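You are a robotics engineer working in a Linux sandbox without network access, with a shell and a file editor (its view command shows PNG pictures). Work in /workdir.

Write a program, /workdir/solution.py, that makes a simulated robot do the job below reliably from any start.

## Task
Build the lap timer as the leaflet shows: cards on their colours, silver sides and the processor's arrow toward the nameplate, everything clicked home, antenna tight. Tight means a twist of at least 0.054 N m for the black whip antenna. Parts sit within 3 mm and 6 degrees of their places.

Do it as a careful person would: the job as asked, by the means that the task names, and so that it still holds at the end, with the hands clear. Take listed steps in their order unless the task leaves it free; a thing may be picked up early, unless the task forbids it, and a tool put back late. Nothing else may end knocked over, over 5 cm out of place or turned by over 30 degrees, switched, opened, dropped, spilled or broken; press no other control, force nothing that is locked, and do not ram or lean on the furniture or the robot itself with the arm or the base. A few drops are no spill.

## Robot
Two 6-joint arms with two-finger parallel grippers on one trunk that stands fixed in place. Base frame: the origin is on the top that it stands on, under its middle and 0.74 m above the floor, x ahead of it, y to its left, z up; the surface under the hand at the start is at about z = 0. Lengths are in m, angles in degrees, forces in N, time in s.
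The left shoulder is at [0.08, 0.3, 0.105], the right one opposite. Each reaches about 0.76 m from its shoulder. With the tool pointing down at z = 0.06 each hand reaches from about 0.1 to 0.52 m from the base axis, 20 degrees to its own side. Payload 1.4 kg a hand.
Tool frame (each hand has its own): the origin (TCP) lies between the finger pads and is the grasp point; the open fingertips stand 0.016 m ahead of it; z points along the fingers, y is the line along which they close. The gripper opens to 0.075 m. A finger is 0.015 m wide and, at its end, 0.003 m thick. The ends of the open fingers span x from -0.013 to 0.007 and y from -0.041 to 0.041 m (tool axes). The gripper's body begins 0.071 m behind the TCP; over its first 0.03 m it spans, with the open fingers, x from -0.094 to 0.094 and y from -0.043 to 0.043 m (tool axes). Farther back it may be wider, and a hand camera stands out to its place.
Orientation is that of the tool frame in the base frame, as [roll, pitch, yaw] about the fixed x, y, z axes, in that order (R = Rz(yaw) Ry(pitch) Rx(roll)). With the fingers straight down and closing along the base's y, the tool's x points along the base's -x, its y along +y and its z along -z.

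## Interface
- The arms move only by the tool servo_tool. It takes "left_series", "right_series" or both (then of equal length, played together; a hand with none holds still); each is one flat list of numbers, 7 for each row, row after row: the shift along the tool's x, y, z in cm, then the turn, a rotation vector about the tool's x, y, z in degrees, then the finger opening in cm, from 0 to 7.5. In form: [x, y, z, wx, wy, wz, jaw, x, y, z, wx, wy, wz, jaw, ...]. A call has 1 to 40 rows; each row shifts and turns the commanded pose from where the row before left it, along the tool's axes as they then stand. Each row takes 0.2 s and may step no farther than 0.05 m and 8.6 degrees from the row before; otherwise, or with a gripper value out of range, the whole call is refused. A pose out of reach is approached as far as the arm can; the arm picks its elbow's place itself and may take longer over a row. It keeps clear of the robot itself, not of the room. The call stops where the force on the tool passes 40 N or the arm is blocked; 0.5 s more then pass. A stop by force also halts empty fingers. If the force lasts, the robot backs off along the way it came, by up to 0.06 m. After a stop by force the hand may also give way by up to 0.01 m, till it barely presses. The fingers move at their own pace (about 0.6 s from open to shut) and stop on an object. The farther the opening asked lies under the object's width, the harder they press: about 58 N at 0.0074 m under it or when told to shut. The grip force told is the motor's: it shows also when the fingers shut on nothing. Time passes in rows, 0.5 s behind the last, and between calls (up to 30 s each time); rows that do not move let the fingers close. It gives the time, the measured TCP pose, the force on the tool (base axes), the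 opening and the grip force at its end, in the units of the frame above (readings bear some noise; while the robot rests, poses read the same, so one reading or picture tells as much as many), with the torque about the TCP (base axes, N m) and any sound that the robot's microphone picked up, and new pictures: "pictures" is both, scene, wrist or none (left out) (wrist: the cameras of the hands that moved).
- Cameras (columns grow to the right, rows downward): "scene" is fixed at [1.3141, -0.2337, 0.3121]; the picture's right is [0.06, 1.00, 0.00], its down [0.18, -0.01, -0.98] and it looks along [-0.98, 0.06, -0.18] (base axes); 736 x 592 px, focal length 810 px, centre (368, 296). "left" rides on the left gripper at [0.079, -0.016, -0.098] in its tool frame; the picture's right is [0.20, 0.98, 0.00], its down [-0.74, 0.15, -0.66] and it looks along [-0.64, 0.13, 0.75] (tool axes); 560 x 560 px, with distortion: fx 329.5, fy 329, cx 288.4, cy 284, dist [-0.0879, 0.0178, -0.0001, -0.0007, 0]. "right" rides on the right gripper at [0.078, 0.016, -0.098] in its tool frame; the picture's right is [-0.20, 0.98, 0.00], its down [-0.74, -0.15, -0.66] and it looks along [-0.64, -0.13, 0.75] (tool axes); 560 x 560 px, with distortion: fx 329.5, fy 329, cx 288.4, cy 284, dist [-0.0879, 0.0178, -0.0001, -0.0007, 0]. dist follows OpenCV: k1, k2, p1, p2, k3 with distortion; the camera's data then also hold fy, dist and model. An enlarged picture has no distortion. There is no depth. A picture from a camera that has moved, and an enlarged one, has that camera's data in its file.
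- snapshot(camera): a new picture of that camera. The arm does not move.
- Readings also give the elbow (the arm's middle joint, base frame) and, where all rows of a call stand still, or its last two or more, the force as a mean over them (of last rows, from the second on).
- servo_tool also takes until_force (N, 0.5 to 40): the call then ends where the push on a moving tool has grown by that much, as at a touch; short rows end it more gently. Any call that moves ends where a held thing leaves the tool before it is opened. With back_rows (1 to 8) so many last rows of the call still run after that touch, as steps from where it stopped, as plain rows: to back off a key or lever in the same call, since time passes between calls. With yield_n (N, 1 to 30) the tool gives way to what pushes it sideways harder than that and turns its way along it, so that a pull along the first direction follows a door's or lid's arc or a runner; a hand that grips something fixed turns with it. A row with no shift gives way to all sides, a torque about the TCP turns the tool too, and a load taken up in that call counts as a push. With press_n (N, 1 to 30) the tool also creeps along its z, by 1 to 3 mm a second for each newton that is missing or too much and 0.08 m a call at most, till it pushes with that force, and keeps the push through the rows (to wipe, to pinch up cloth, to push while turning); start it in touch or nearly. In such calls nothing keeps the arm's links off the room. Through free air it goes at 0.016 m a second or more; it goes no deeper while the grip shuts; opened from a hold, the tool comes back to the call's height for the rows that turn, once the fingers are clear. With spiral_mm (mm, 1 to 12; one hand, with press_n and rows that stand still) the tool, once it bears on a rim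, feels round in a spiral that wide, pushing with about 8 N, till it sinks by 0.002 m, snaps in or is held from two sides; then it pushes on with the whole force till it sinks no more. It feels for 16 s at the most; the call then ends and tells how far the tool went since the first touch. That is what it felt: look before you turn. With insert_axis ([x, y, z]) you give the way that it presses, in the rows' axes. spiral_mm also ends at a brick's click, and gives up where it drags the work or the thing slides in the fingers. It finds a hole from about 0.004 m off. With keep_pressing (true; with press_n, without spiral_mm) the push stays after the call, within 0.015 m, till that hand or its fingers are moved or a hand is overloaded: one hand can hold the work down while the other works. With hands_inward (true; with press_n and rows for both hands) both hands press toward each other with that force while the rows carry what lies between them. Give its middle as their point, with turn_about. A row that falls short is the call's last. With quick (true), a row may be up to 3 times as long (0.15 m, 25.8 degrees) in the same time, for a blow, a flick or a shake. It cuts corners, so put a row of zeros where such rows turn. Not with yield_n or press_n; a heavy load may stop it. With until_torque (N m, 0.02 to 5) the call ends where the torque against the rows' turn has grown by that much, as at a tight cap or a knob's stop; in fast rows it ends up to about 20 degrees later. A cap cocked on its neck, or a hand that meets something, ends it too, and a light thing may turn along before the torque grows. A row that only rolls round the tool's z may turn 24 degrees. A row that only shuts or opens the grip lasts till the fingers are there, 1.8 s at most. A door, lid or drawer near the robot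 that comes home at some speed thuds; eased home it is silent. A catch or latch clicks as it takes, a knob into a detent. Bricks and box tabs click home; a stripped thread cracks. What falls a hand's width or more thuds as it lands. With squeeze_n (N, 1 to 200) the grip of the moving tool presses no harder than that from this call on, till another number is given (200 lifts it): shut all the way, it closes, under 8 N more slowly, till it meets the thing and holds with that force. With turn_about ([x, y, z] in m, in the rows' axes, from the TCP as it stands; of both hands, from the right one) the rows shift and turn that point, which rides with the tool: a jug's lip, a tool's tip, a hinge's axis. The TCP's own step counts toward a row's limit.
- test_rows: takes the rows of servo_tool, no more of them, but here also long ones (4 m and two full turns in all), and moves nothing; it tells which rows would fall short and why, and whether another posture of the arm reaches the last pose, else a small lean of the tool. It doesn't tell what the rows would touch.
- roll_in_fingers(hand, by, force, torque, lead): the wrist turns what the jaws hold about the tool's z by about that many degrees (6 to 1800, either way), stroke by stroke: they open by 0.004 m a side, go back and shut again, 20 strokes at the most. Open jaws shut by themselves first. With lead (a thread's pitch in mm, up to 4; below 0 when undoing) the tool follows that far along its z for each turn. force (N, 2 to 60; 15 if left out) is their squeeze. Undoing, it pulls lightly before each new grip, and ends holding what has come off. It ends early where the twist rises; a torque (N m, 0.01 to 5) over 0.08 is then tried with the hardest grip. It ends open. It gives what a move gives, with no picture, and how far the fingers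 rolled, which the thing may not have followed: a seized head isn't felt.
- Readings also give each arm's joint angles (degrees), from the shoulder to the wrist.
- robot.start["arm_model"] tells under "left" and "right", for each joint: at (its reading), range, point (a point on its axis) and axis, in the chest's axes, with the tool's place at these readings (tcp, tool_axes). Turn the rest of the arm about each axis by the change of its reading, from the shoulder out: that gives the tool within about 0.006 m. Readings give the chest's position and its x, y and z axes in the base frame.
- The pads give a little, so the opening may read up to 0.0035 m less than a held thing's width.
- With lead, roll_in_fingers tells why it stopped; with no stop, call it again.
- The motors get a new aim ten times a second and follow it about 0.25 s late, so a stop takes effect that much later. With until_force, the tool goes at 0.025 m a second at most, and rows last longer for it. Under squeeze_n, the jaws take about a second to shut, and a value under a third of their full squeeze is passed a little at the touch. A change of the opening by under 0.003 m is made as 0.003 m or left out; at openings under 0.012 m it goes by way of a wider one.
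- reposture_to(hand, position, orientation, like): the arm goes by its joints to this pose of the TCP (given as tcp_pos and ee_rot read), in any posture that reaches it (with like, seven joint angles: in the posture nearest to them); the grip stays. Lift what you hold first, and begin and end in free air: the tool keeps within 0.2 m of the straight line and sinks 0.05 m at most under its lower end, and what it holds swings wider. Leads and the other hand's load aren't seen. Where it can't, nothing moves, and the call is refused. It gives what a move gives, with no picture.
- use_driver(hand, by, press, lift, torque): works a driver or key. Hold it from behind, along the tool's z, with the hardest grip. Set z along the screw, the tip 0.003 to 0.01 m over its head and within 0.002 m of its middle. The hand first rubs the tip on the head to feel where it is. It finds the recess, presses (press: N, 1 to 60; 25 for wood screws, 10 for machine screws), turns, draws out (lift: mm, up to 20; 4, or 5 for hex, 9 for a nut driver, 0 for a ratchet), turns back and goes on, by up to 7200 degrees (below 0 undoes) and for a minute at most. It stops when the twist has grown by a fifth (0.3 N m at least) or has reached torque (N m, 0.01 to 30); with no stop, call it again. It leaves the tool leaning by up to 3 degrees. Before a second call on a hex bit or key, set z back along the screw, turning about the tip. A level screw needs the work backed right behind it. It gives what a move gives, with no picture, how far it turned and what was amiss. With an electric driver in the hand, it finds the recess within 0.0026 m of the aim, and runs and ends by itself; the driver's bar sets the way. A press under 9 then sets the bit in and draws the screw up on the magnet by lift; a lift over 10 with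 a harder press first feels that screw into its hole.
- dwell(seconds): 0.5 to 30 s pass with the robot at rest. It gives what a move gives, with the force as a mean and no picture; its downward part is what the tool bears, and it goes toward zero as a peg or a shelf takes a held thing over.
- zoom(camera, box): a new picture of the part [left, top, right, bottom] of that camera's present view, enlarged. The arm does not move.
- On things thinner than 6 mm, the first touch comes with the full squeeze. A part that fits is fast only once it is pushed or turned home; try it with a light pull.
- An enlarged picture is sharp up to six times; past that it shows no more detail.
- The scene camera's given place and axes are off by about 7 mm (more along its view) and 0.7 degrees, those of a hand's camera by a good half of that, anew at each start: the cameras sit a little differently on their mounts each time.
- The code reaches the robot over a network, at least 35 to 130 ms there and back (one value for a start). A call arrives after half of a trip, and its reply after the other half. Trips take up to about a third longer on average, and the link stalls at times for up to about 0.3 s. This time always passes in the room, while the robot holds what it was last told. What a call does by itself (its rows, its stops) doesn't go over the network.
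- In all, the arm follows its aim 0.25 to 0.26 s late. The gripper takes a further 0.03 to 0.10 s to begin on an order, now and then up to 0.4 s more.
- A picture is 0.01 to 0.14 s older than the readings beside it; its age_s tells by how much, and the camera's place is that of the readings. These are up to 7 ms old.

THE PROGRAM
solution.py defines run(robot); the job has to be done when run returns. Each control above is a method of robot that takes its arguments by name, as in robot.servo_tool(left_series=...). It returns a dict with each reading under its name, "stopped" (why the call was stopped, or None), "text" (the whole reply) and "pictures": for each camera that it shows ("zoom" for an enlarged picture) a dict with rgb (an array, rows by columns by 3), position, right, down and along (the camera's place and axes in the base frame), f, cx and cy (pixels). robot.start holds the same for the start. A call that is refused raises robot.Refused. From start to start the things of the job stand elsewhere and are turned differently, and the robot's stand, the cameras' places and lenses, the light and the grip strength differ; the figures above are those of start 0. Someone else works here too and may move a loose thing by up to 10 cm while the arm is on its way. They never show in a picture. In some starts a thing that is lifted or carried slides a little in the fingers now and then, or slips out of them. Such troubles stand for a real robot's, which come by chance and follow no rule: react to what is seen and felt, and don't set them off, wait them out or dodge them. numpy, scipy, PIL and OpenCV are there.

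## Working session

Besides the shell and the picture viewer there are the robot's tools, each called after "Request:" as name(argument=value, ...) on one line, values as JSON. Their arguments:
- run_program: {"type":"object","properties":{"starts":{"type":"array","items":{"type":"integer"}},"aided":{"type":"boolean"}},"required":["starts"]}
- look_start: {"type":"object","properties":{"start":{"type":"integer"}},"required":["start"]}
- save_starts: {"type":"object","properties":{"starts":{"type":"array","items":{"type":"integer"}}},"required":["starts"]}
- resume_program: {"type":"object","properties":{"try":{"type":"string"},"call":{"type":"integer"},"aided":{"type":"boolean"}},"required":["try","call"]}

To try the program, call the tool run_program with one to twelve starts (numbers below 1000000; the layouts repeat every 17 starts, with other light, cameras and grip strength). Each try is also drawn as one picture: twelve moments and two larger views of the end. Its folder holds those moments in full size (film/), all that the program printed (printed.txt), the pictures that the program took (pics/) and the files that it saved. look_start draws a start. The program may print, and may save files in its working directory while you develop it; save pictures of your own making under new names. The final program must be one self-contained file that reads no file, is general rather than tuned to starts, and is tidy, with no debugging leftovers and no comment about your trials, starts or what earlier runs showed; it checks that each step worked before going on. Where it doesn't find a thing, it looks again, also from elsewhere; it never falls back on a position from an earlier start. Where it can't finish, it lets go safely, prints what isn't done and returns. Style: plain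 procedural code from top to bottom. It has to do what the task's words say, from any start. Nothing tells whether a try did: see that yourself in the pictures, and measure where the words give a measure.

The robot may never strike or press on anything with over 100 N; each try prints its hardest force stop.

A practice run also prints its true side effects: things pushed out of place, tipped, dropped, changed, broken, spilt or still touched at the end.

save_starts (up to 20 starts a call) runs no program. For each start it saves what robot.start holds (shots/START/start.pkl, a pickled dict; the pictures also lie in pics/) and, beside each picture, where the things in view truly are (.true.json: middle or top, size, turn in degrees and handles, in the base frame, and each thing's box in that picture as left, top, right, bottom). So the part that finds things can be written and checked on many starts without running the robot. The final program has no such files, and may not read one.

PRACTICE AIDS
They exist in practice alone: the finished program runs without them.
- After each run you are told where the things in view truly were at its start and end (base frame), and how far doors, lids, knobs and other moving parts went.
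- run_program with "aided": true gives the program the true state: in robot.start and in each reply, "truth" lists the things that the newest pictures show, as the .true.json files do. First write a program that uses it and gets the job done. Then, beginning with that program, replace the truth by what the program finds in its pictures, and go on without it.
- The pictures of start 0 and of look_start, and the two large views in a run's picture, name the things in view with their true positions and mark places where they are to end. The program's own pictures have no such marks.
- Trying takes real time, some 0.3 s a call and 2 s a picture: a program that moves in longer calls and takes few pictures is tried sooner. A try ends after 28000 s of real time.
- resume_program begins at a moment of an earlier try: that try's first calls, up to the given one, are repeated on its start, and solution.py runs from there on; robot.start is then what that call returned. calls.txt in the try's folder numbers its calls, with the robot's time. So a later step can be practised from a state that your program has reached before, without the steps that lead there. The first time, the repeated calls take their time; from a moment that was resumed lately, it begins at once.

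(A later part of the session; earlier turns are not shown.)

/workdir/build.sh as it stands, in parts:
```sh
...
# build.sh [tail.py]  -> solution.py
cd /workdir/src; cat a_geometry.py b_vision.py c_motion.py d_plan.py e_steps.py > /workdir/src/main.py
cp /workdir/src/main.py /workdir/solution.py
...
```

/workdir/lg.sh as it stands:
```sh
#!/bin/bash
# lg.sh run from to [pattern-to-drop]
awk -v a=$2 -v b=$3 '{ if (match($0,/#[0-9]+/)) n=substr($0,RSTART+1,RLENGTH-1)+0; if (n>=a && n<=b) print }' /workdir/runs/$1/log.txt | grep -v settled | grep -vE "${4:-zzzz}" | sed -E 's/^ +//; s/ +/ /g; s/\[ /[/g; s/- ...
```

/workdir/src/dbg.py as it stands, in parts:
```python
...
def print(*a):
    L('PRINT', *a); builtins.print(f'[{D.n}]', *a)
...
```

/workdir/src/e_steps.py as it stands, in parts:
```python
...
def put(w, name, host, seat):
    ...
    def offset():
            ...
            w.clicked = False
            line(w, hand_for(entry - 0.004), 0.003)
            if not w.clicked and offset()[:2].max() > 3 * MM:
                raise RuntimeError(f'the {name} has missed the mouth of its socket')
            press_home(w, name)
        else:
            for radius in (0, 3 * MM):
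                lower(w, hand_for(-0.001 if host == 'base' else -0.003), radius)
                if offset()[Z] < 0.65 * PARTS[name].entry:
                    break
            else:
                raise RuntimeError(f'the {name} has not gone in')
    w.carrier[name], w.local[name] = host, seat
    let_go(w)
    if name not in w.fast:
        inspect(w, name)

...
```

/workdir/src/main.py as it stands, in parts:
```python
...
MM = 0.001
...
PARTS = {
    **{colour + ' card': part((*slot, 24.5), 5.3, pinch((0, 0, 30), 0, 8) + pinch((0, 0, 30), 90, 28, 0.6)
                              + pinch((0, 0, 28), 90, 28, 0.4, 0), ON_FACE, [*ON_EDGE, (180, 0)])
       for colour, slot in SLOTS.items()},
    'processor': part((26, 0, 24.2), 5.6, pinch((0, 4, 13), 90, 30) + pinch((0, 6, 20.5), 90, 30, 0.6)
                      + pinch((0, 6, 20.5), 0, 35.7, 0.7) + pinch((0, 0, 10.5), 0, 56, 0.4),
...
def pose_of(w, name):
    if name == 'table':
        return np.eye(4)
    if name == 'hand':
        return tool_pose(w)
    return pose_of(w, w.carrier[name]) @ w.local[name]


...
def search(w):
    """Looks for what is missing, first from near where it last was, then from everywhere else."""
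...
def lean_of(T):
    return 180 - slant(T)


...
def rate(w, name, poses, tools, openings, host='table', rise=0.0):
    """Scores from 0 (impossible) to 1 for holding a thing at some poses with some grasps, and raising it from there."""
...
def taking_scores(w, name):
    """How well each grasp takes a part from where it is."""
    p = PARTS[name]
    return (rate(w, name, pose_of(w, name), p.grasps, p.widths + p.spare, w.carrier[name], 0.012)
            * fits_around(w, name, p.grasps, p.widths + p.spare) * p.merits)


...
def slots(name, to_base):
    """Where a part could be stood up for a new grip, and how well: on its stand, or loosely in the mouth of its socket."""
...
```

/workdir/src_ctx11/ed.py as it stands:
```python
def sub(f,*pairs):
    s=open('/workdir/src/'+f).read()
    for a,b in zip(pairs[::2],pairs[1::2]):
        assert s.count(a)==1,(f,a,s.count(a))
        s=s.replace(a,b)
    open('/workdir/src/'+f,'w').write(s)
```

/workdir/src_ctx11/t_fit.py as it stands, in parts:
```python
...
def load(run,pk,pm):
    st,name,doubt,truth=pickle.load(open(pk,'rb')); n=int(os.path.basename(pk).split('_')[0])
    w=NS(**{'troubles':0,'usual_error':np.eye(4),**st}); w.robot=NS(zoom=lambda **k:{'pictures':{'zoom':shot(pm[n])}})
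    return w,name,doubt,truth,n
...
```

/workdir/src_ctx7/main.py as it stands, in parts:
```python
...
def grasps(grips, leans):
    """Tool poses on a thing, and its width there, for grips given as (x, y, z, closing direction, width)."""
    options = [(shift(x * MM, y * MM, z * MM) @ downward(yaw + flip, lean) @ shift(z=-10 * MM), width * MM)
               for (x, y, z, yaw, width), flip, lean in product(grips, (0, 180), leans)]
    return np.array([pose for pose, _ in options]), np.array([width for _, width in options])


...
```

```bash
cd /workdir; ./lg.sh 039_start100 138 150 'no way|back_off|plan_move|move_part' | cut -c1-200; echo ...; ./lg.sh 039_start100 159 245 'no way|back_off|plan_move|move_part' | cut -c1-210
```

```text
#138 look leaflet d4 dr1.00 q 0.72 0.72 OK [-4.4 2 5.2 0.2 -0.4 0.8] | err [2.1 7.9 -0.5] yaw -0.2 tilt 0.0/0
#140 find blue card q 0.00 0.00 0.00 0.00 
>travel (277,-175,230 h-150 s158) 
#141 t140 3r [124.3 24.6 -21.4 -3.2 22.7 -3.8] j0 -> (274,-179,242 h-151 s154) g0.0 F[1.6 -0.5 1.8] Mz0.03 sl10 
#142 t141 2r [-0.1 0.9 1.3 -0.2 0.3 -0.1] j0 -> (274,-178,241 h-151 s154) g0.0 F[-0.6 -0.4 -1.1] Mz-0.01 sl10 
#143 look parts stand d4 dr1.00 q 0.93 OK [-0.8 0 -4.8 0.1 0.8 0.9] | err [-1.5 8.4 0 ] yaw -0.1 tilt 0.0/0
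#144 look base d4 dr0.15 q 0.80 OK [4.3 7 0.3 -0.3 0 -0.4] | err [-1.2 9 -0.1] yaw 0.4 tilt 0.0/0
#145 look leaflet d4 dr0.15 q 0.61 0.61 0.61 0.62 0.61 0.63 0.58 OK [-2.4 2.7 0.4 0 -0.1 0 ] | err [-0.1 10.1 -0.5] yaw -0.3 tilt 0.0/0
#147 find blue card q 0.77 0.56 0.34 0.54 FOUND (461,-113,4 h12 s90) | err [-0.5 9.3 0 ] yaw -0.5 tilt 90.0/90
>search @147
>travel (386,-148,300 h-155 s135) 
#148 t148 3r [-127.2 -25.9 3.4 3.3 -22.6 3.9] j0 -> (378,-149,305 h-156 s132) g0.0 F[1.1 2.6 3.5] Mz-0.02 sl28 
#149 t149 2r [-3 -4 1.2 0.2 -0.2 0.7] j0 -> (382,-151,306 h-157 s132) g0.0 F[-0.7 0.2 -1.5] Mz0.00 sl28 
#150 look leaflet d4 dr1.00 q 0.73 0.71 OK [0.6 -1.3 4.5 0.1 -0.4 0.5] | err [-0.3 9.4 -0.5] yaw 0.0 tilt 0.0/0
...
#159 find blue card q 0.78 0.60 0.53 0.29 FOUND (461,-112,4 h13 s90) | err [0 10.8 0 ] yaw -0.3 tilt 90.0/90
>search @159
>travel (386,-148,300 h-155 s135) 
#160 t158 3r [-126.8 -25.1 2.3 2.8 -22.7 4 ] j0 -> (379,-150,304 h-156 s132) g0.0 F[-2.5 0.3 -2.2] Mz0.06 sl28 
#161 t159 2r [-3.3 -2.2 1 0.2 -0.5 0.5] j0 -> (383,-151,309 h-157 s132) g0.0 F[-1 -0.2 0.6] Mz-0.03 sl28 
#162 look leaflet d4 dr1.00 q 0.71 0.71 OK [2.4 -2.7 5 0.1 -0.4 0.1] | err [-2.1 10.6 -0.5] yaw 0.3 tilt 0.0/0
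#164 find blue card q 0.00 0.00 0.00 0.00 
>travel (277,-175,230 h-150 s158) 
#165 t161 3r [127.1 21.9 -19.1 -2.5 22.8 -3.6] j0 -> (277,-178,242 h-152 s154) g0.0 F[-1 -2 -2] Mz0.02 sl10 
#166 t162 2r [1.6 -0.6 0 0.1 0.2 -0.3] j0 -> (276,-179,241 h-152 s155) g0.0 F[1.4 1.3 1.7] Mz-0.01 sl10 
#167 look parts stand d4 dr1.00 q 0.93 OK [-5.8 1.3 -3.8 0.3 1 0.5] | err [-1.7 8.7 0 ] yaw 0.5 tilt 0.0/0
#168 look base d4 dr0.15 q 0.81 OK [0.9 -1.4 0.3 -0.3 0 0.2] | err [0.7 10.4 -0.1] yaw 0.9 tilt 0.0/0
#169 look leaflet d4 dr0.15 q 0.61 0.61 0.63 0.61 0.63 0.62 0.61 OK [-1.1 2.8 0.9 0 -0.1 0 ] | err [-3.4 12.8 -0.5] yaw 0.2 tilt 0.0/0
#171 find blue card q 0.76 0.61 0.33 0.54 FOUND (460,-111,4 h13 s90) | err [-0.5 11.7 0 ] yaw 0.1 tilt 90.0/90
grasp [0 15.9 30.1] lean 82 z[0 -9.9 -1.3] w28 -> table (449,-329,4 h6 s90)
>grip blue card 
>travel (469,-146,65 h-77 s172) 
#172 t168 14r [-58.3 -131.3 210.3 -16 11 -71.4] j44 -> (466,-149,71 h-78 s171) g44.2 F[-8.5 -2.4 -2.6] Mz-0.05 sl17 
#173 t169 2r [1.8 -1.9 1.5 0 -0.4 0 ] j44 -> (469,-150,70 h-77 s170) g44.2 F[-2.9 -0.7 -1.1] Mz-0.05 sl17 
#174 look blue card d5 dr1.00 q 0.44 0.80 OK [-0.3 -2.5 4.1 0 0.4 0 ] | err [-0.2 10.1 0 ] yaw 0.5 tilt 90.0/90
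#175 t171 4r [5.3 3 25.4 -0.1 0.1 0 ] j44 -> (468,-152,43 h-78 s170) g44.2 F[2.2 2 0.2] Mz-0.04 sl23 
#176 look blue card d1 dr0.72 q 0.88 OK [0.2 -0.7 0.1 0 -0.1 0 ] | err [-0.2 10.1 0 ] yaw 0.3 tilt 90.0/90
>close_in blue card 
#177 t172 4r [-0.2 0.6 21.3 0.2 0 0.1] j44 -> (469,-150,24 h-77 s170) g44.2 F[0.1 -0.5 0.6] Mz0.03 sl27 
#178 look blue card d1 dr0.51 q 0.84 OK [-0.4 0 -1.8 0 0.3 0 ] | err [-0.2 10.3 0 ] yaw 0.6 tilt 90.0/90
#179 t174 2r [-2.9 1.9 2.7 -0.2 0.1 0 ] j44 -> (466,-148,20 h-77 s170) g44.2 F[1.2 0.1 0.9] Mz0.02 sl28 
#180 look blue card d1 dr0.33 q 0.86 OK [-0.2 0.2 -0.8 0 0.2 0 ] | err [-0.2 10.4 0 ] yaw 0.8 tilt 90.0/90
#181 t175 1r [0 0 0 0 0 0] j0 -> (465,-148,20 h-77 s170) g26.9 F[-0.9 -0.7 0.2] Mz0.03 sl28 
>lift blue card 
#182 t177 6r [-2.6 -0.6 -15.8 0 0 0 ] j0 -> (464,-147,31 h-78 s170) g26.9 F[-0.3 -0.4 -1.4] Mz0.02 sl25 
#183 t178 3r [-2.4 -0.4 -14.8 0 0 0 ] j0 -> (464,-148,45 h-78 s170) g26.9 F[-0.7 0.3 -1 ] Mz-0.01 sl22 
#184 look blue card d2 dr0.33 q 0.56 0.82 0.69 0.66 OK [-3 -0.3 -0.3 -0.1 -0.1 0 ] | inbase est [184.9 6.2 28.6] true [185.3 8.5 29 ] yaw -32.2/-32.0 tilt 89.8/90
grasp [0.2 14 31.8] lean 82 z[0 -9.9 -1.3] w28 -> table (462,-332,4 h-25 s90)
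>put blue card 
>travel (448,-361,48 h-115 s172) 
#185 t180 2r [-8.1 -6.3 -42.4 5.8 -1.2 -0.9] j0 -> (467,-147,89 h-77 s167) g26.9 F[8.4 3 1.6] Mz-0.08 sl22 
#186 t182 8r [216.9 0.2 -43.2 7.4 3.7 37.5] j0 -> (451,-361,92 h-115 s166) g26.9 F[4.7 0.5 1.3] Mz0.05 sl27 
#187 t183 2r [13.2 7.3 39.6 -5.6 2.1 1.1] j0 -> (446,-364,53 h-116 s169) g26.9 F[5.2 -0.4 1.2] Mz0.00 sl28 
#188 t184 2r [0.9 -0.2 3.1 -0.6 0.4 -0.1] j0 -> (445,-364,48 h-116 s170) g26.9 F[-1.9 0.6 0.1] Mz-0.06 sl28 
#189 look blue card d2 dr1.00 q 0.80 0.77 0.75 0.65 OK [0 0 0 0 0 0] | inbase est [22.7 -139.7 32.1] true [29.7 -130.1 32 ] yaw -70.9/-71.0 tilt 90.1/91
#190 t186 5r [3.5 0.1 17.7 0.5 0.1 -0.2] j0 -> (446,-366,31 h-116 s170) g26.9 F[0.9 -0.2 0.6] Mz-0.02 sl32 
#191 t188 8r [1.8 2 18.9 -0.2 0 0 ] j0 -> (446,-365,19 h-116 s170) g26.9 F[1.2 0.1 5.6] Mz0.03 sl35 
#192 t189 3r [-1.3 -0.3 -7.3 0 0 0 ] j0 -> (446,-366,20 h-116 s170) g26.9 F[-1.8 -0.3 0.1] Mz0.05 sl34 
>let_go 
#193 t190 1r [0 0 0 0 0 0] j41 -> (445,-366,20 h-116 s170) g41.0 F[-1.8 1.6 0.7] Mz0.03 sl34 
#194 t191 4r [-0.7 -0.7 -18 0 0 0 ] j41 -> (443,-367,30 h-116 s170) g41.0 F[0.2 0.4 -2.2] Mz-0.02 sl31 
#195 t193 3r [-2.5 -0.7 -23.8 0 0 0 ] j41 -> (442,-368,53 h-116 s170) g41.0 F[0 0.7 -0.5] Mz-0.04 sl26 
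#196 look blue card d5 dr1.00 q 0.77 OK [1.4 0.7 2.4 0 -0.1 0 ] | err [4.1 1.7 0 ] yaw 1.0 tilt 90.0/90
grasp [0 13.9 36 ] lean 60 z[0 -8.7 -5 ] w28 -> base (-24,19,24 h0 s0)
>grip blue card 
>travel (437,-386,57 h65 s150) 
#197 t195 2r [-8 -5 -37.8 5.6 -2.1 -0.9] j44 -> (447,-368,95 h-115 s166) g43.9 F[-3 0 -1.2] Mz0.01 sl26 
#198 t200 26r [-0.6 61.5 -10.4 -15.8 -0.2 180.2] j44 -> (435,-394,98 h68 s148) g43.9 F[0.7 0.5 0.3] Mz0.03 sl31 
#199 t201 1r [-18.8 -8.4 33.3 5 0.5 3.4] j44 -> (433,-394,59 h64 s149) g43.9 F[-0.8 0.8 1.5] Mz-0.03 sl32 
#200 t202 2r [1.2 -0.3 0.7 0.4 0 0 ] j44 -> (432,-393,59 h64 s149) g43.9 F[-0.2 0.9 0.2] Mz0.04 sl32 
#201 look blue card d5 dr1.00 q 0.64 0.66 OK [-0.6 4.4 3.1 0 1 0 ] | err [3.5 0.6 0 ] yaw 2.0 tilt 90.0/90
#202 t203 3r [-1.9 1.1 17.5 0.4 0 -1.2] j44 -> (437,-386,47 h65 s149) g43.9 F[0.8 -0.2 0.5] Mz0.00 sl34 
#203 look blue card d1 dr0.68 q 0.71 0.71 OK [-0.1 -0.8 -1 0 0.1 0 ] | err [3.6 0.6 0 ] yaw 2.2 tilt 90.0/90
>close_in blue card 
#204 t205 5r [-1.9 -1.7 25.7 0.5 0.1 0 ] j44 -> (442,-376,24 h65 s149) g43.9 F[-0.5 -0.1 0.7] Mz0.03 sl32 
#205 look blue card d1 dr0.52 q 0.71 0.73 OK [-0.3 0.3 -0.4 0 0.1 0 ] | err [3.6 0.7 0 ] yaw 2.2 tilt 90.0/90
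#206 t207 1r [0 0 0 0 0 0] j0 -> (442,-376,23 h65 s149) g26.9 F[-0.3 0.2 0.9] Mz0.04 sl32 
>lift blue card 
#207 t209 6r [8.3 0.6 -13.7 0 0 0 ] j0 -> (442,-375,34 h65 s148) g26.9 F[-1.5 1.2 -1.6] Mz0.01 sl32 
#208 t210 3r [7.8 0.4 -12.8 0 0 0 ] j0 -> (442,-375,49 h65 s148) g26.9 F[0.4 -0.4 -0.8] Mz-0.02 sl32 
#209 look blue card d2 dr0.44 q 0.71 0.73 0.53 0.68 OK [1.3 -1.1 1.3 -1.7 0.6 0 ] | inbase est [21.1 -140.5 29.8] true [29 -130.8 29 ] yaw -69.1/-70.0 tilt 88.4/90
grasp [-0.3 12.9 36.7] lean 58 z[0.1 -8.5 -5.3] w28 -> base (-24,19,24 h0 s0)
>put blue card 
>travel (298,-262,118 h135 s122) 
#210 t212 4r [41.4 12.1 -68.2 -11.1 -0.4 -6.8] j0 -> (444,-376,133 h72 s146) g26.9 F[2.4 -1.1 0.6] Mz-0.04 sl32 
#211 t217 22r [92.2 -148.4 -73.2 -15.3 -68.5 -65.8] j0 -> (284,-265,167 h113 s119) g26.9 F[0.5 1.8 1.9] Mz0.00 sl32 
#212 t219 4r [35.7 1.3 23.6 7 2.1 -10.8] j0 -> (292,-259,124 h133 s122) g26.9 F[0.6 -1.8 -0.3] Mz0.01 sl32 
#213 t220 2r [-1.7 0.1 -0.9 0.3 0.1 0.1] j0 -> (293,-260,126 h133 s122) g26.9 F[-0.3 -0.6 -1.5] Mz-0.02 sl32 
#214 look base d5 dr1.00 q 0.77 OK [-4.7 -4.3 -6.8 1.2 -0.7 -3 ] | err [1.2 6.9 -0.1] yaw -0.9 tilt 0.0/0
#215 look blue card d2 dr0.15 q 0.68 0.68 0.49 0.70 OK [0 0 0 0 0 0] | inbase est [-19.2 24.1 105.5] true [-19.8 22.6 106 ] yaw 2.8/4.0 tilt 1.4/1
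#216 t222 5r [20.1 -6.1 19.1 2 1.1 2.2] j0 -> (293,-268,101 h130 s123) g26.9 F[-0.3 1.6 1.1] Mz0.00 sl33 
#217 look base d1 dr0.30 q 0.70 0.70 OK [-0.3 -1.6 0 -0.1 0 -0.1] | err [1.3 6.6 -0.1] yaw -0.9 tilt 0.0/0
#217 look blue card d2 dr0.15 q 0.54 0.54 0.53 0.52 0.52 0.56 0.47 0.62 0.44 0.37 0.35 OK [0 0 0 0 0 0] | inbase est [-24.8 19.3 81.2] true [-25.5 18.4 81 ] yaw 0.2/2.0 tilt 0.2/2
#218 t224 4r [19.3 -0.7 13.3 0.1 0.2 0.2] j0 -> (294,-267,79 h129 s123) g26.9 F[-1.4 0 1.2] Mz0.00 sl32 
#219 look base d1 dr0.24 q 0.67 0.67 OK [-0.3 -1.2 -0.4 -0.2 0 0.2] | err [1.5 6.3 -0.1] yaw -0.8 tilt 0.0/0
#219 look blue card d2 dr0.15 q 0.56 0.57 0.56 0.57 OK [0 0 0 0 0 0] | inbase est [-23.4 20.4 59.6] true [-24.7 17.7 59 ] yaw -0.2/1.0 tilt 0.2/2
#220 t226 2r [5 -1.1 4.9 -0.1 0 -0.2] j0 -> (295,-268,71 h129 s123) g26.9 F[-0.7 0.4 1 ] Mz-0.04 sl31 
#221 look base d1 dr0.19 q 0.64 0.64 0.66 0.66 0.66 0.36 0.27 OK [0.1 -0.2 0.3 0 0 0 ] | err [1.6 6.2 -0.1] yaw -0.7 tilt 0.0/0
#221 look blue card d2 dr0.15 q 0.58 0.57 0.54 0.62 0.61 0.55 0.52 0.55 0.54 0.42 0.34 OK [0 0 0 0 0 0] | inbase est [-23.1 18.9 51.4] true [-24.7 16.3 51 ] yaw -0.2/1.0 tilt 0.1/2
#222 t228 2r [-0.2 -0.9 -0.3 -0.2 -0.1 -0.1] j0 -> (295,-268,71 h129 s123) g26.9 F[0 0 0.2] Mz-0.01 sl31 
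#223 look base d1 dr0.15 q 0.64 0.65 0.66 0.66 0.64 0.65 0.26 OK [-0.1 0.4 -0.1 0 0 0 ] | err [1.4 6.3 -0.1] yaw -0.8 tilt 0.0/0
#223 look blue card d2 dr0.15 q 0.61 0.59 0.51 0.60 0.62 0.52 0.63 0.56 0.58 0.46 0.34 OK [0 0 0 0 0 0] | inbase est [-23.2 19 51.3] true [-24.7 16.3 51 ] yaw -0.1/1.0 tilt 0.2/2
#224 t231 2r [0.4 -0.9 0.2 -0.1 -0.2 -0.1] j0 -> (294,-269,70 h130 s123) g26.9 F[0.6 3.5 0.2] Mz-0.03 sl30 
#225 look base d1 dr0.16 q 0.62 0.62 0.66 0.70 0.63 0.34 0.26 OK [0.2 -0.2 0.3 0 0 -0.2] | err [1.6 6.3 -0.1] yaw -0.9 tilt 0.0/0
#225 look blue card d2 dr0.15 q 0.55 0.55 0.46 0.60 0.61 0.52 0.64 0.58 0.56 0.41 0.37 OK [0 0 0 0 0 0] | inbase est [-24.8 18.9 50 ] true [-26.2 16.3 50 ] yaw 0.2/2.0 tilt 0.1/2
#226 t234 2r [-0.6 0.9 -0.5 0.2 -0.1 0.2] j0 -> (293,-268,70 h130 s123) g26.9 F[-0.6 -1 -0.9] Mz-0.01 sl30 
#227 look base d1 dr0.16 q 0.64 0.63 0.63 0.67 0.64 0.68 0.25 OK [0.3 0.8 -0.2 0 0 -0.1] | err [1.4 6.8 -0.1] yaw -0.9 tilt 0.0/0
#227 look blue card d2 dr0.15 q 0.57 0.59 0.49 0.67 0.65 0.52 0.57 0.58 0.54 0.47 0.44 OK [0 0 0 0 0 0] | inbase est [-25.3 19.2 49.6] true [-26.9 17 49 ] yaw 0.3/1.0 tilt 0.2/2
#228 t236 2r [-1.1 1.4 -0.5 0.2 -0.2 0.3] j0 -> (294,-268,70 h129 s123) g26.9 F[-0.5 -1.6 -0.8] Mz0.00 sl31 
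#229 look base d1 dr0.16 q 0.65 0.64 0.63 0.35 0.63 0.63 0.22 OK [0 0 -0.4 0 0 0 ] | err [1.4 6.8 -0.1] yaw -0.9 tilt 0.0/0
#229 look blue card d2 dr0.15 q 0.59 0.60 0.56 0.64 OK [0 0 0 0 0 0] | inbase est [-25.1 19 49.7] true [-26.2 16.3 50 ] yaw -0.2/1.0 tilt 0.0/2
#230 t238 2r [-0.9 1.1 -0.5 -0.2 0 0 ] j0 -> (294,-266,71 h129 s123) g26.9 F[-1 -1 -0.2] Mz0.03 sl31 
#231 look base d1 dr0.16 q 0.63 0.63 0.66 0.33 0.65 0.35 0.25 OK [0.4 0 0.1 0 -0.1 0.1] | err [1.5 6.9 -0.1] yaw -0.9 tilt 0.0/0
#231 look blue card d2 dr0.15 q 0.62 0.60 0.52 0.63 OK [0 0 0 0 0 0] | inbase est [-23.3 19.3 51 ] true [-24 17 51] yaw -0.2/1.0 tilt 0.1/2
#232 t241 5r [7.7 -1.3 5.5 -0.1 0 -0.2] j0 -> (296,-266,66 h129 s123) g26.9 F[-1.5 1.6 4 ] Mz-0.06 sl30 
#233 t242 3r [-4.3 0.4 -2.8 0 0 0 ] j0 -> (296,-267,67 h129 s123) g26.9 F[1 -0.4 -2.6] Mz0.01 sl30 
#234 look base d1 dr0.18 q 0.65 0.66 OK [-0.2 -0.1 0.6 0.1 -0.1 0.1] | err [1.5 7.8 -0.1] yaw -0.8 tilt 0.0/0
#234 look blue card d2 dr0.15 q 0.56 0.56 0.49 0.57 0.58 0.60 0.63 0.60 0.67 0.41 0.38 OK [0 0.4 -0.2 0.2 0 0 ] | inbase est [-22.8 18.9 46.4] true [-23.3 17.7 46 ] yaw -0.1/1.0 tilt 0.2/4
#235 t245 3r [4.1 -1.5 2.5 -0.1 -0.2 0 ] j0 -> (295,-267,67 h129 s123) g26.9 F[-2.2 1.8 6.3] Mz-0.04 sl29 
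#236 t247 8r [0 0 0 0 0 0] j0 -> (295,-267,67 h129 s123) g26.9 F[-2.4 -1.1 3.8] Mz0.02 sl29 
#237 t248 2r [-4.1 0.4 -2.6 0 0 0 ] j0 -> (295,-268,67 h129 s123) g26.9 F[-1 -1.5 -1.8] Mz-0.01 sl29 
#238 look base d1 dr0.17 q 0.65 0.65 OK [-0.8 -0.1 0 0 0 0 ] | err [1.3 7.5 -0.1] yaw -0.8 tilt 0.0/0
#238 look blue card d2 dr0.15 q 0.57 0.57 0.50 0.59 0.54 0.49 0.63 0.61 0.65 0.46 0.39 OK [0 0 0 0 0 0] | inbase est [-22.4 19 46.3] true [-23.3 17.7 46 ] yaw 0.4/1.0 tilt 0.7/4
PRINT blue card: the blue card has not gone in
#239 t250 5r [-16.7 1.6 -10.9 0 0 0 ] j0 -> (294,-268,85 h130 s123) g26.9 F[0.8 0 -0.8] Mz0.00 sl33 
grasp [-0.3 12.6 36.9] lean 58 z[0.1 -8.5 -5.2] w28 -> base (-24,19,24 h0 s0)
>put blue card 
>travel (299,-265,118 h133 s122) 
#240 t252 3r [-29.6 2.4 -18.6 0.1 0 0.4] j0 -> (294,-267,120 h130 s123) g26.9 F[-0.3 -1.5 -1.2] Mz0.02 sl33 
#241 t253 2r [-0.2 -1.1 0.4 0.2 0 0.2] j0 -> (294,-268,121 h129 s123) g26.9 F[-0.2 0.3 -0.2] Mz0.02 sl33 
#242 look base d5 dr0.40 q 0.77 OK [0.7 1.1 0.1 0.1 0.1 0 ] | err [1.3 8.5 -0.1] yaw -0.9 tilt 0.0/0
#243 look blue card d2 dr0.15 q 0.68 0.68 0.51 0.68 OK [0.3 -0.7 -0.5 0.3 -0.2 0.1] | inbase est [-24.2 17.4 100 ] true [-24 18.4 100 ] yaw -0.1/1.0 tilt 0.6/4
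#244 t255 4r [19.5 -1.1 10.9 0.3 -0.1 -0.5] j0 -> (293,-268,101 h129 s123) g26.9 F[0.5 0.5 1.9] Mz0.02 sl33 
#245 look base d1 dr0.24 q 0.70 0.70 OK [0.2 0.1 -0.5 -0.1 0 0 ] | err [1.3 8.6 -0.1] yaw -0.8 tilt 0.0/0
#245 look blue card d2 dr0.15 q 0.46 0.51 0.55 0.45 0.50 0.59 0.48 0.56 0.44 0.36 0.34 OK [-0.3 -0.3 -0.1 -0.3 0 0 ] | inbase est [-25.7 17.8 80.2] true [-25.5 18.4 80 ] yaw -0.1/1.0 tilt 0.
```

```bash
cd /workdir; python3 - <<'EOF'
import glob,re
for f in sorted(glob.glob('runs/03[4-8]_*/log.txt')):
    L=open(f).read().split('\n'); out=[]
    for i,l in enumerate(L):
        if l.strip().startswith('>let_go') or 'has not gone in' in l:
            k=next((x for x in L[max(0,i-1):i] if 'look antenna' in x and 'inbase' in x),None)
            if k:
                m=re.search(r'est \[(.*?)\] true \[(.*?)\]',k); out.append(('NO ' if 'gone' in l else '')+m[1].split()[2]+'/'+m[2].split()[2])
    print(f.split('/')[1][-6:],out,end='; ')
EOF
```

```text
tart60 ['76.3/75.']; tart61 ['76.9/75.']; tart62 ['76./75.']; tart64 []; tart66 ['74.9/75.']; tart69 ['72.7/75.']; tart75 ['73.8/75.']; tart76 ['74.7/75.']; tart77 ['76.7/75.']; tart78 ['76.2/75.']; tart81 ['74.7/75.']; tart83 ['75.2/75.']; art115 ['74.3/75.']; tart68 ['75.1/76.']; tart70 ['NO 81.5/81.', '76./75.']; tart71 []; tart72 ['75.1/75.']; tart73 ['74.5/75.']; tart74 ['NO 82.8/83.', '75.6/75.']; tart79 ['75.7/75.']; tart80 []; tart84 ['74.7/75.']; tart93 ['75.3/75.']; tart98 ['75.4/75.']; tart71 ['75.1/75.']; tart73 ['75.6/75.']; tart80 ['77.1/75.']; tart85 ['75.3/75.']; tart86 ['75.2/75.']; tart87 ['73.7/75.']; tart88 ['NO 78.2/75.', 'NO 78.2/75.', 'NO 78.1/75.', '75.6/75.']; tart89 ['74.8/75.']; tart90 ['NO 77.5/80.', '76.6/79.']; tart91 ['74.3/75.']; tart92 ['76./75.']; tart94 ['75.4/75.']; art100 ['75.4/75.'];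 art101 ['76.6/75.']; art110 ['75.3/75.']; art112 ['74.8/75.']; art113 ['75.5/75.']; tart41 ['76.3/75.']; tart42 []; tart47 ['74.7/75.']; tart49 ['74.8/75.']; tart95 ['77.1/75.']; tart96 ['75.5/75.']; tart97 ['77.3/75.']; tart42 ['74.6/75.']; 
```

```bash
cd /workdir/src; PYTHONPATH=. python3 - <<'EOF'
from ed import sub
sub('e_steps.py', "if offset()[Z] < 0.65 * PARTS[name].entry:", "if offset()[Z] < min(0.8 * PARTS[name].entry, 4.9 * MM):")
EOF
cat > t_flip.py <<'EOF'
import pickle, numpy as np, main as m
from types import SimpleNamespace as NS
np.set_printoptions(precision=2,suppress=True,linewidth=200)
for c in (147,159,171):
    st,names,truth=pickle.load(open(f'/workdir/runs/039_start100/s{c}.pkl','rb'))
    w=NS(**st); name='blue card'; p=m.PARTS[name]
    t=m.taking_scores(w,name); print(c,t.max(),(t>0).sum(), m.pose_of(w,name)[2])
    for host,slot,merit in m.slots(name,True):
        s=m.rate(w,name,m.pose_of(w,host)@slot,p.grasps,p.widths+p.spare,host,0.015)
        print('  ',host,[(int(m.lean_of(p.grasps[i]).round()),round(s[i],2)) for i in range(196,294) if s[i]>0 and m.lean_of(p.grasps[i])>44])
EOF
cd ..; ./build.sh dbg.py; cd src; python3 t_flip.py
```

```text
1726 /workdir/solution.py
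147 0.3589999999999995 20 [0. 1. 0. 0.]
   card stand []
   card stand []
   base [(45, np.float64(0.59)), (52, np.float64(0.3))]
159 0.3589999999999995 20 [0. 1. 0. 0.]
   card stand []
   card stand []
   base [(45, np.float64(0.59)), (52, np.float64(0.3))]
171 0.3589999999999995 20 [0. 1. 0. 0.]
   card stand []
   card stand []
   base [(45, np.float64(0.59)), (52, np.float64(0.3)), (60, np.float64(0.01))]
```

Request:
resume_program(try="037_start100", call=113, aided=true)

```text
start 100: the program ran to its end; ended at 322 s after 189 calls; force stops 0; side effects: none; picture: runs/040_start100/film.png
truly, at the start (base frame, m): timer base middle [0.499, -0.143, 0.015], turned 45.0 degrees; red receiver card middle [0.214, -0.163, 0.025], turned 8.0 degrees; blue receiver card middle [0.313, -0.149, 0.025], turned 8.0 degrees; green receiver card middle [0.264, -0.156, 0.025], turned 8.0 degrees; yellow receiver card middle [0.165, -0.17, 0.025], turned 8.0 degrees; purple processor board middle [0.59, 0.015, 0.01], turned 3.0 degrees; clear cover middle [0.739, -0.052, 0.035], turned 164.0 degrees; orange log stick middle [0.266, -0.033, 0.03], turned -6.0 degrees; black whip antenna middle [0.203, -0.027, 0.059], turned 84.0 degrees; leaflet middle [0.554, 0.173, 0.133], turned 1.0 degrees; receiver stand middle [0.239, -0.16, 0.007], turned 8.0 degrees; small parts stand middle [0.271, -0.034, 0.009], turned -6.0 degrees
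truly, at the end (base frame, m): timer base middle [0.337, -0.277, 0.015], turned 45.0 degrees; red receiver card middle [0.274, -0.314, 0.042], turned 46.0 degrees; blue receiver card middle [0.306, -0.281, 0.042], turned 46.0 degrees; green receiver card middle [0.261, -0.157, 0.025], turned 8.0 degrees; yellow receiver card middle [0.446, -0.133, 0.004], turned 41.0 degrees; purple processor board middle [0.59, 0.015, 0.01], turned 3.0 degrees; clear cover middle [0.739, -0.052, 0.035], turned 164.0 degrees; orange log stick middle [0.266, -0.033, 0.03], turned -6.0 degrees; black whip antenna middle [0.203, -0.027, 0.059], turned 84.0 degrees; leaflet middle [0.554, 0.173, 0.133], turned 1.0 degrees; receiver stand middle [0.237, -0.16, 0.007], turned 8.0 degrees; small parts stand middle [0.271, -0.034, 0.009], turned -6.0 degrees
[149] blue card: no way to move the blue card
[149] blue card: no way to move the blue card
[149] blue card: no way to move the blue card
[149] blue card: no way to move the blue card
[268] The blue card is home.
[294] yellow card: no way to move the yellow card
[294] yellow card: no way to move the yellow card
[294] yellow card: no way to move the yellow card
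[294] yellow card: no way to move the yellow card
[297] yellow card: no way to move the yellow card
[297] yellow card: no way to move the yellow card
[297] yellow card: no way to move the yellow card
[297] yellow card: no way to move the yellow card
[300] yellow card: no way to move the yellow card
[300] yellow card: no way to move the yellow card
[300] yellow card: no way to move the yellow card
[300] yellow card: no way to move the yellow card
calls 302 cpu 47
```

```bash
cd /workdir/src; sed -i "s/^STOP, RESUME = .*/STOP, RESUME = None, None/; s/^LAY = .*/LAY = None/" dbg.py; cd ..; ./build.sh dbg.py; cd src; (echo 0 1 2 3 4 5 6 7; echo 8 9 10 11 12 13 15 16) | OMP_NUM_THREADS=1 timeout 575 xargs -P2 -L1 sh -c 'python3 t_plan.py q "$@" > /tmp/drop_$1.txt 2>&1' _ ; cat /tmp/drop_0.txt /tmp/drop_8.txt | sed -E 's/ goal \([^)]*\)//g' | cut -c1-420
```

```text
1726 /workdir/solution.py
0 left [] 8s calls 249 rows 1331 pics 93 slack (3.8, 'grip base')
    slide 16 (485,-108,0 h91 s0 r466)->(345,-308,0 h31 s0 r285); put yellow card lean-15/15 w8 base; put cover lean-45/45 w13 table(508,-113,0 h171 s0 r485); put cover lean-15/15 w13 base
1 left [] 5s calls 258 rows 1590 pics 102 slack (3.1, 'grip processor')
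    slide 10 (567,-139,0 h69 s0 r532)->(407,-299,0 h84 s0 r347); put processor lean-23/23 w36 base; pull (767,-158,0 h-23 s0 r721); pull (726,-167,0 h-23 s0 r679); pull (684,-175,0 h-23 s0 r637); put cover lean-53/53 w13 table(509,-99,0 h-7 s0 r493); put cover lean-15/15 w13 base
2 left [] 5s calls 264 rows 1622 pics 99 slack (3.6, 'grip base')
    slide 20 (556,-188,0 h-95 s0 r508)->(396,-208,0 h100 s0 r348); pull (732,-14,0 h-179 s0 r730); pull (694,-31,0 h-179 s0 r688); put cover lean-60/60 w13 table(559,-118,0 h-89 s0 r532); put cover lean-23/23 w55 base
3 left [] 34s calls 221 rows 1271 pics 87 slack (6.0, 'put antenna')
    slide 4 (277,-200,0 h-179 s0 r239)->(317,-180,0 h166 s0 r284); put log stick lean-22/22 w9 base; put antenna lean-52/52 w10 base
4 left [] 11s calls 270 rows 1403 pics 103 slack (3.7, 'put antenna')
    slide 22 (552,-232,0 h-110 s0 r497)->(552,-272,0 h-5 s0 r493); slide 13 (552,-272,0 h-5 s0 r493)->(332,-332,0 h10 s0 r274); put processor lean-15/15 w30 base; pull (733,-138,0 h-49 s0 r692); pull (692,-148,0 h-49 s0 r650); put cover lean-53/53 w55 table(560,-231,0 h-48 s0 r505); put cover lean-23/23 w13 base
5 left [] 14s calls 255 rows 1357 pics 96 slack (3.5, 'put antenna')
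    slide 17 (475,-76,0 h76 s0 r472)->(335,-296,0 h16 s0 r275); put yellow card lean-7/7 w28 base; pull (701,-62,0 h-135 s0 r684); put cover lean-60/60 w13 table(495,-65,0 h174 s0 r494); put cover lean-15/15 w13 base
6 left [] 7s calls 261 rows 1528 pics 102 slack (3.5, 'grip base')
    slide 11 (451,-111,0 h-47 s0 r434)->(371,-251,0 h-92 s0 r315); put processor lean-22/22 w36 base; pull (722,36,0 h175 s0 r742); pull (684,17,0 h175 s0 r700); pull (647,-2,0 h175 s0 r658); put cover lean-60/60 w13 table(458,-31,0 h161 s0 r480); put cover lean-15/15 w13 base
7 left [] 6s calls 256 rows 1447 pics 93 slack (1.5, 'put cover')
    put cover lean-7/7 w13 table(222,142,0 h-79 s0 r471); slide 22 (745,-85,0 h45 s0 r718)->(365,-325,0 h45 s0 r306); put cover lean-15/15 w13 base
8 left [] 27s calls 289 rows 1541 pics 105 slack (4.1, 'put antenna')
    put processor lean0/0 w30 table(250,107,0 h-86 s0 r450); put cover lean-30/30 w55 table(256,203,0 h165 s0 r540); slide 22 (494,46,0 h-5 s0 r555)->(354,-294,0 h40 s0 r294); put yellow card lean-8/8 w28 base; put processor lean-15/15 w36 table(469,-107,0 h108 s0 r452); put cover lean-30/30 w55 base
9 left [] 9s calls 265 rows 1627 pics 102 slack (4.1, 'grip cover')
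    slide 18 (506,-45,0 h180 s0 r514)->(406,-265,0 h90 s0 r348); put processor lean-15/15 w36 base; pull (730,1,0 h-99 s0 r734); pull (691,-16,0 h-99 s0 r692); pull (653,-34,0 h-99 s0 r650); put cover lean-60/60 w55 table(436,-14,0 h-81 s0 r472); put cover lean-15/15 w13 base
10 left [] 20s calls 283 rows 1411 pics 99 slack (3.1, 'put antenna')
    put processor lean-8/8 w30 table(195,-73,0 h-63 s0 r264); slide 35 (467,31,0 h10 s0 r525)->(367,-249,0 h10 s0 r311); put processor lean-15/15 w30 base; put cover lean-60/60 w55 table(542,-76,0 h-60 s0 r531); put cover lean-23/23 w55 base
11 left [] 3s calls 204 rows 1089 pics 83 slack (6.5, 'put antenna')
    put log stick lean-23/23 w9 base; put antenna lean-45/45 w10 base
12 left [] 5s calls 255 rows 1600 pics 99 slack (3.4, 'grip antenna')
    slide 10 (539,-25,0 h88 s0 r552)->(379,-205,0 h88 s0 r333); put processor lean-15/15 w30 base; pull (719,-110,0 h63 s0 r686); pull (678,-121,0 h63 s0 r644); put cover lean-60/60 w55 table(463,31,0 h-173 s0 r521); put cover lean-22/22 w13 base
13 left [] 8s calls 273 rows 1359 pics 97 slack (3.2, 'put antenna')
    slide 29 (457,16,0 h-174 s0 r507)->(457,-4,0 h51 s0 r495); slide 18 (457,-4,0 h51 s0 r495)->(237,-104,0 h6 s0 r264); put processor lean-15/15 w30 base; put cover lean-53/53 w55 table(556,-261,0 h23 s0 r498); put cover lean-15/15 w13 base
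15 left [] 10s calls 271 rows 1495 pics 105 slack (3.7, 'grip processor')
    slide 9 (499,-143,0 h45 s0 r466)->(359,-303,0 h45 s0 r299); put processor lean-45/45 w36 table(545,-336,0 h73 s0 r486); pull (700,-66,0 h164 s0 r681); pull (660,-81,0 h164 s0 r639); put cover lean-53/53 w13 table(498,-106,0 h164 s0 r479); put cover lean-15/15 w13 base
16 left [] 6s calls 255 rows 1426 pics 99 slack (3.5, 'put antenna')
    slide 12 (518,-217,0 h7 s0 r465)->(338,-297,0 h37 s0 r278); pull (723,-82,0 h-104 s0 r698); pull (683,-95,0 h-104 s0 r656); put cover lean-60/60 w55 table(509,-99,0 h-7 s0 r493); put cover lean-15/15 w13 base
```

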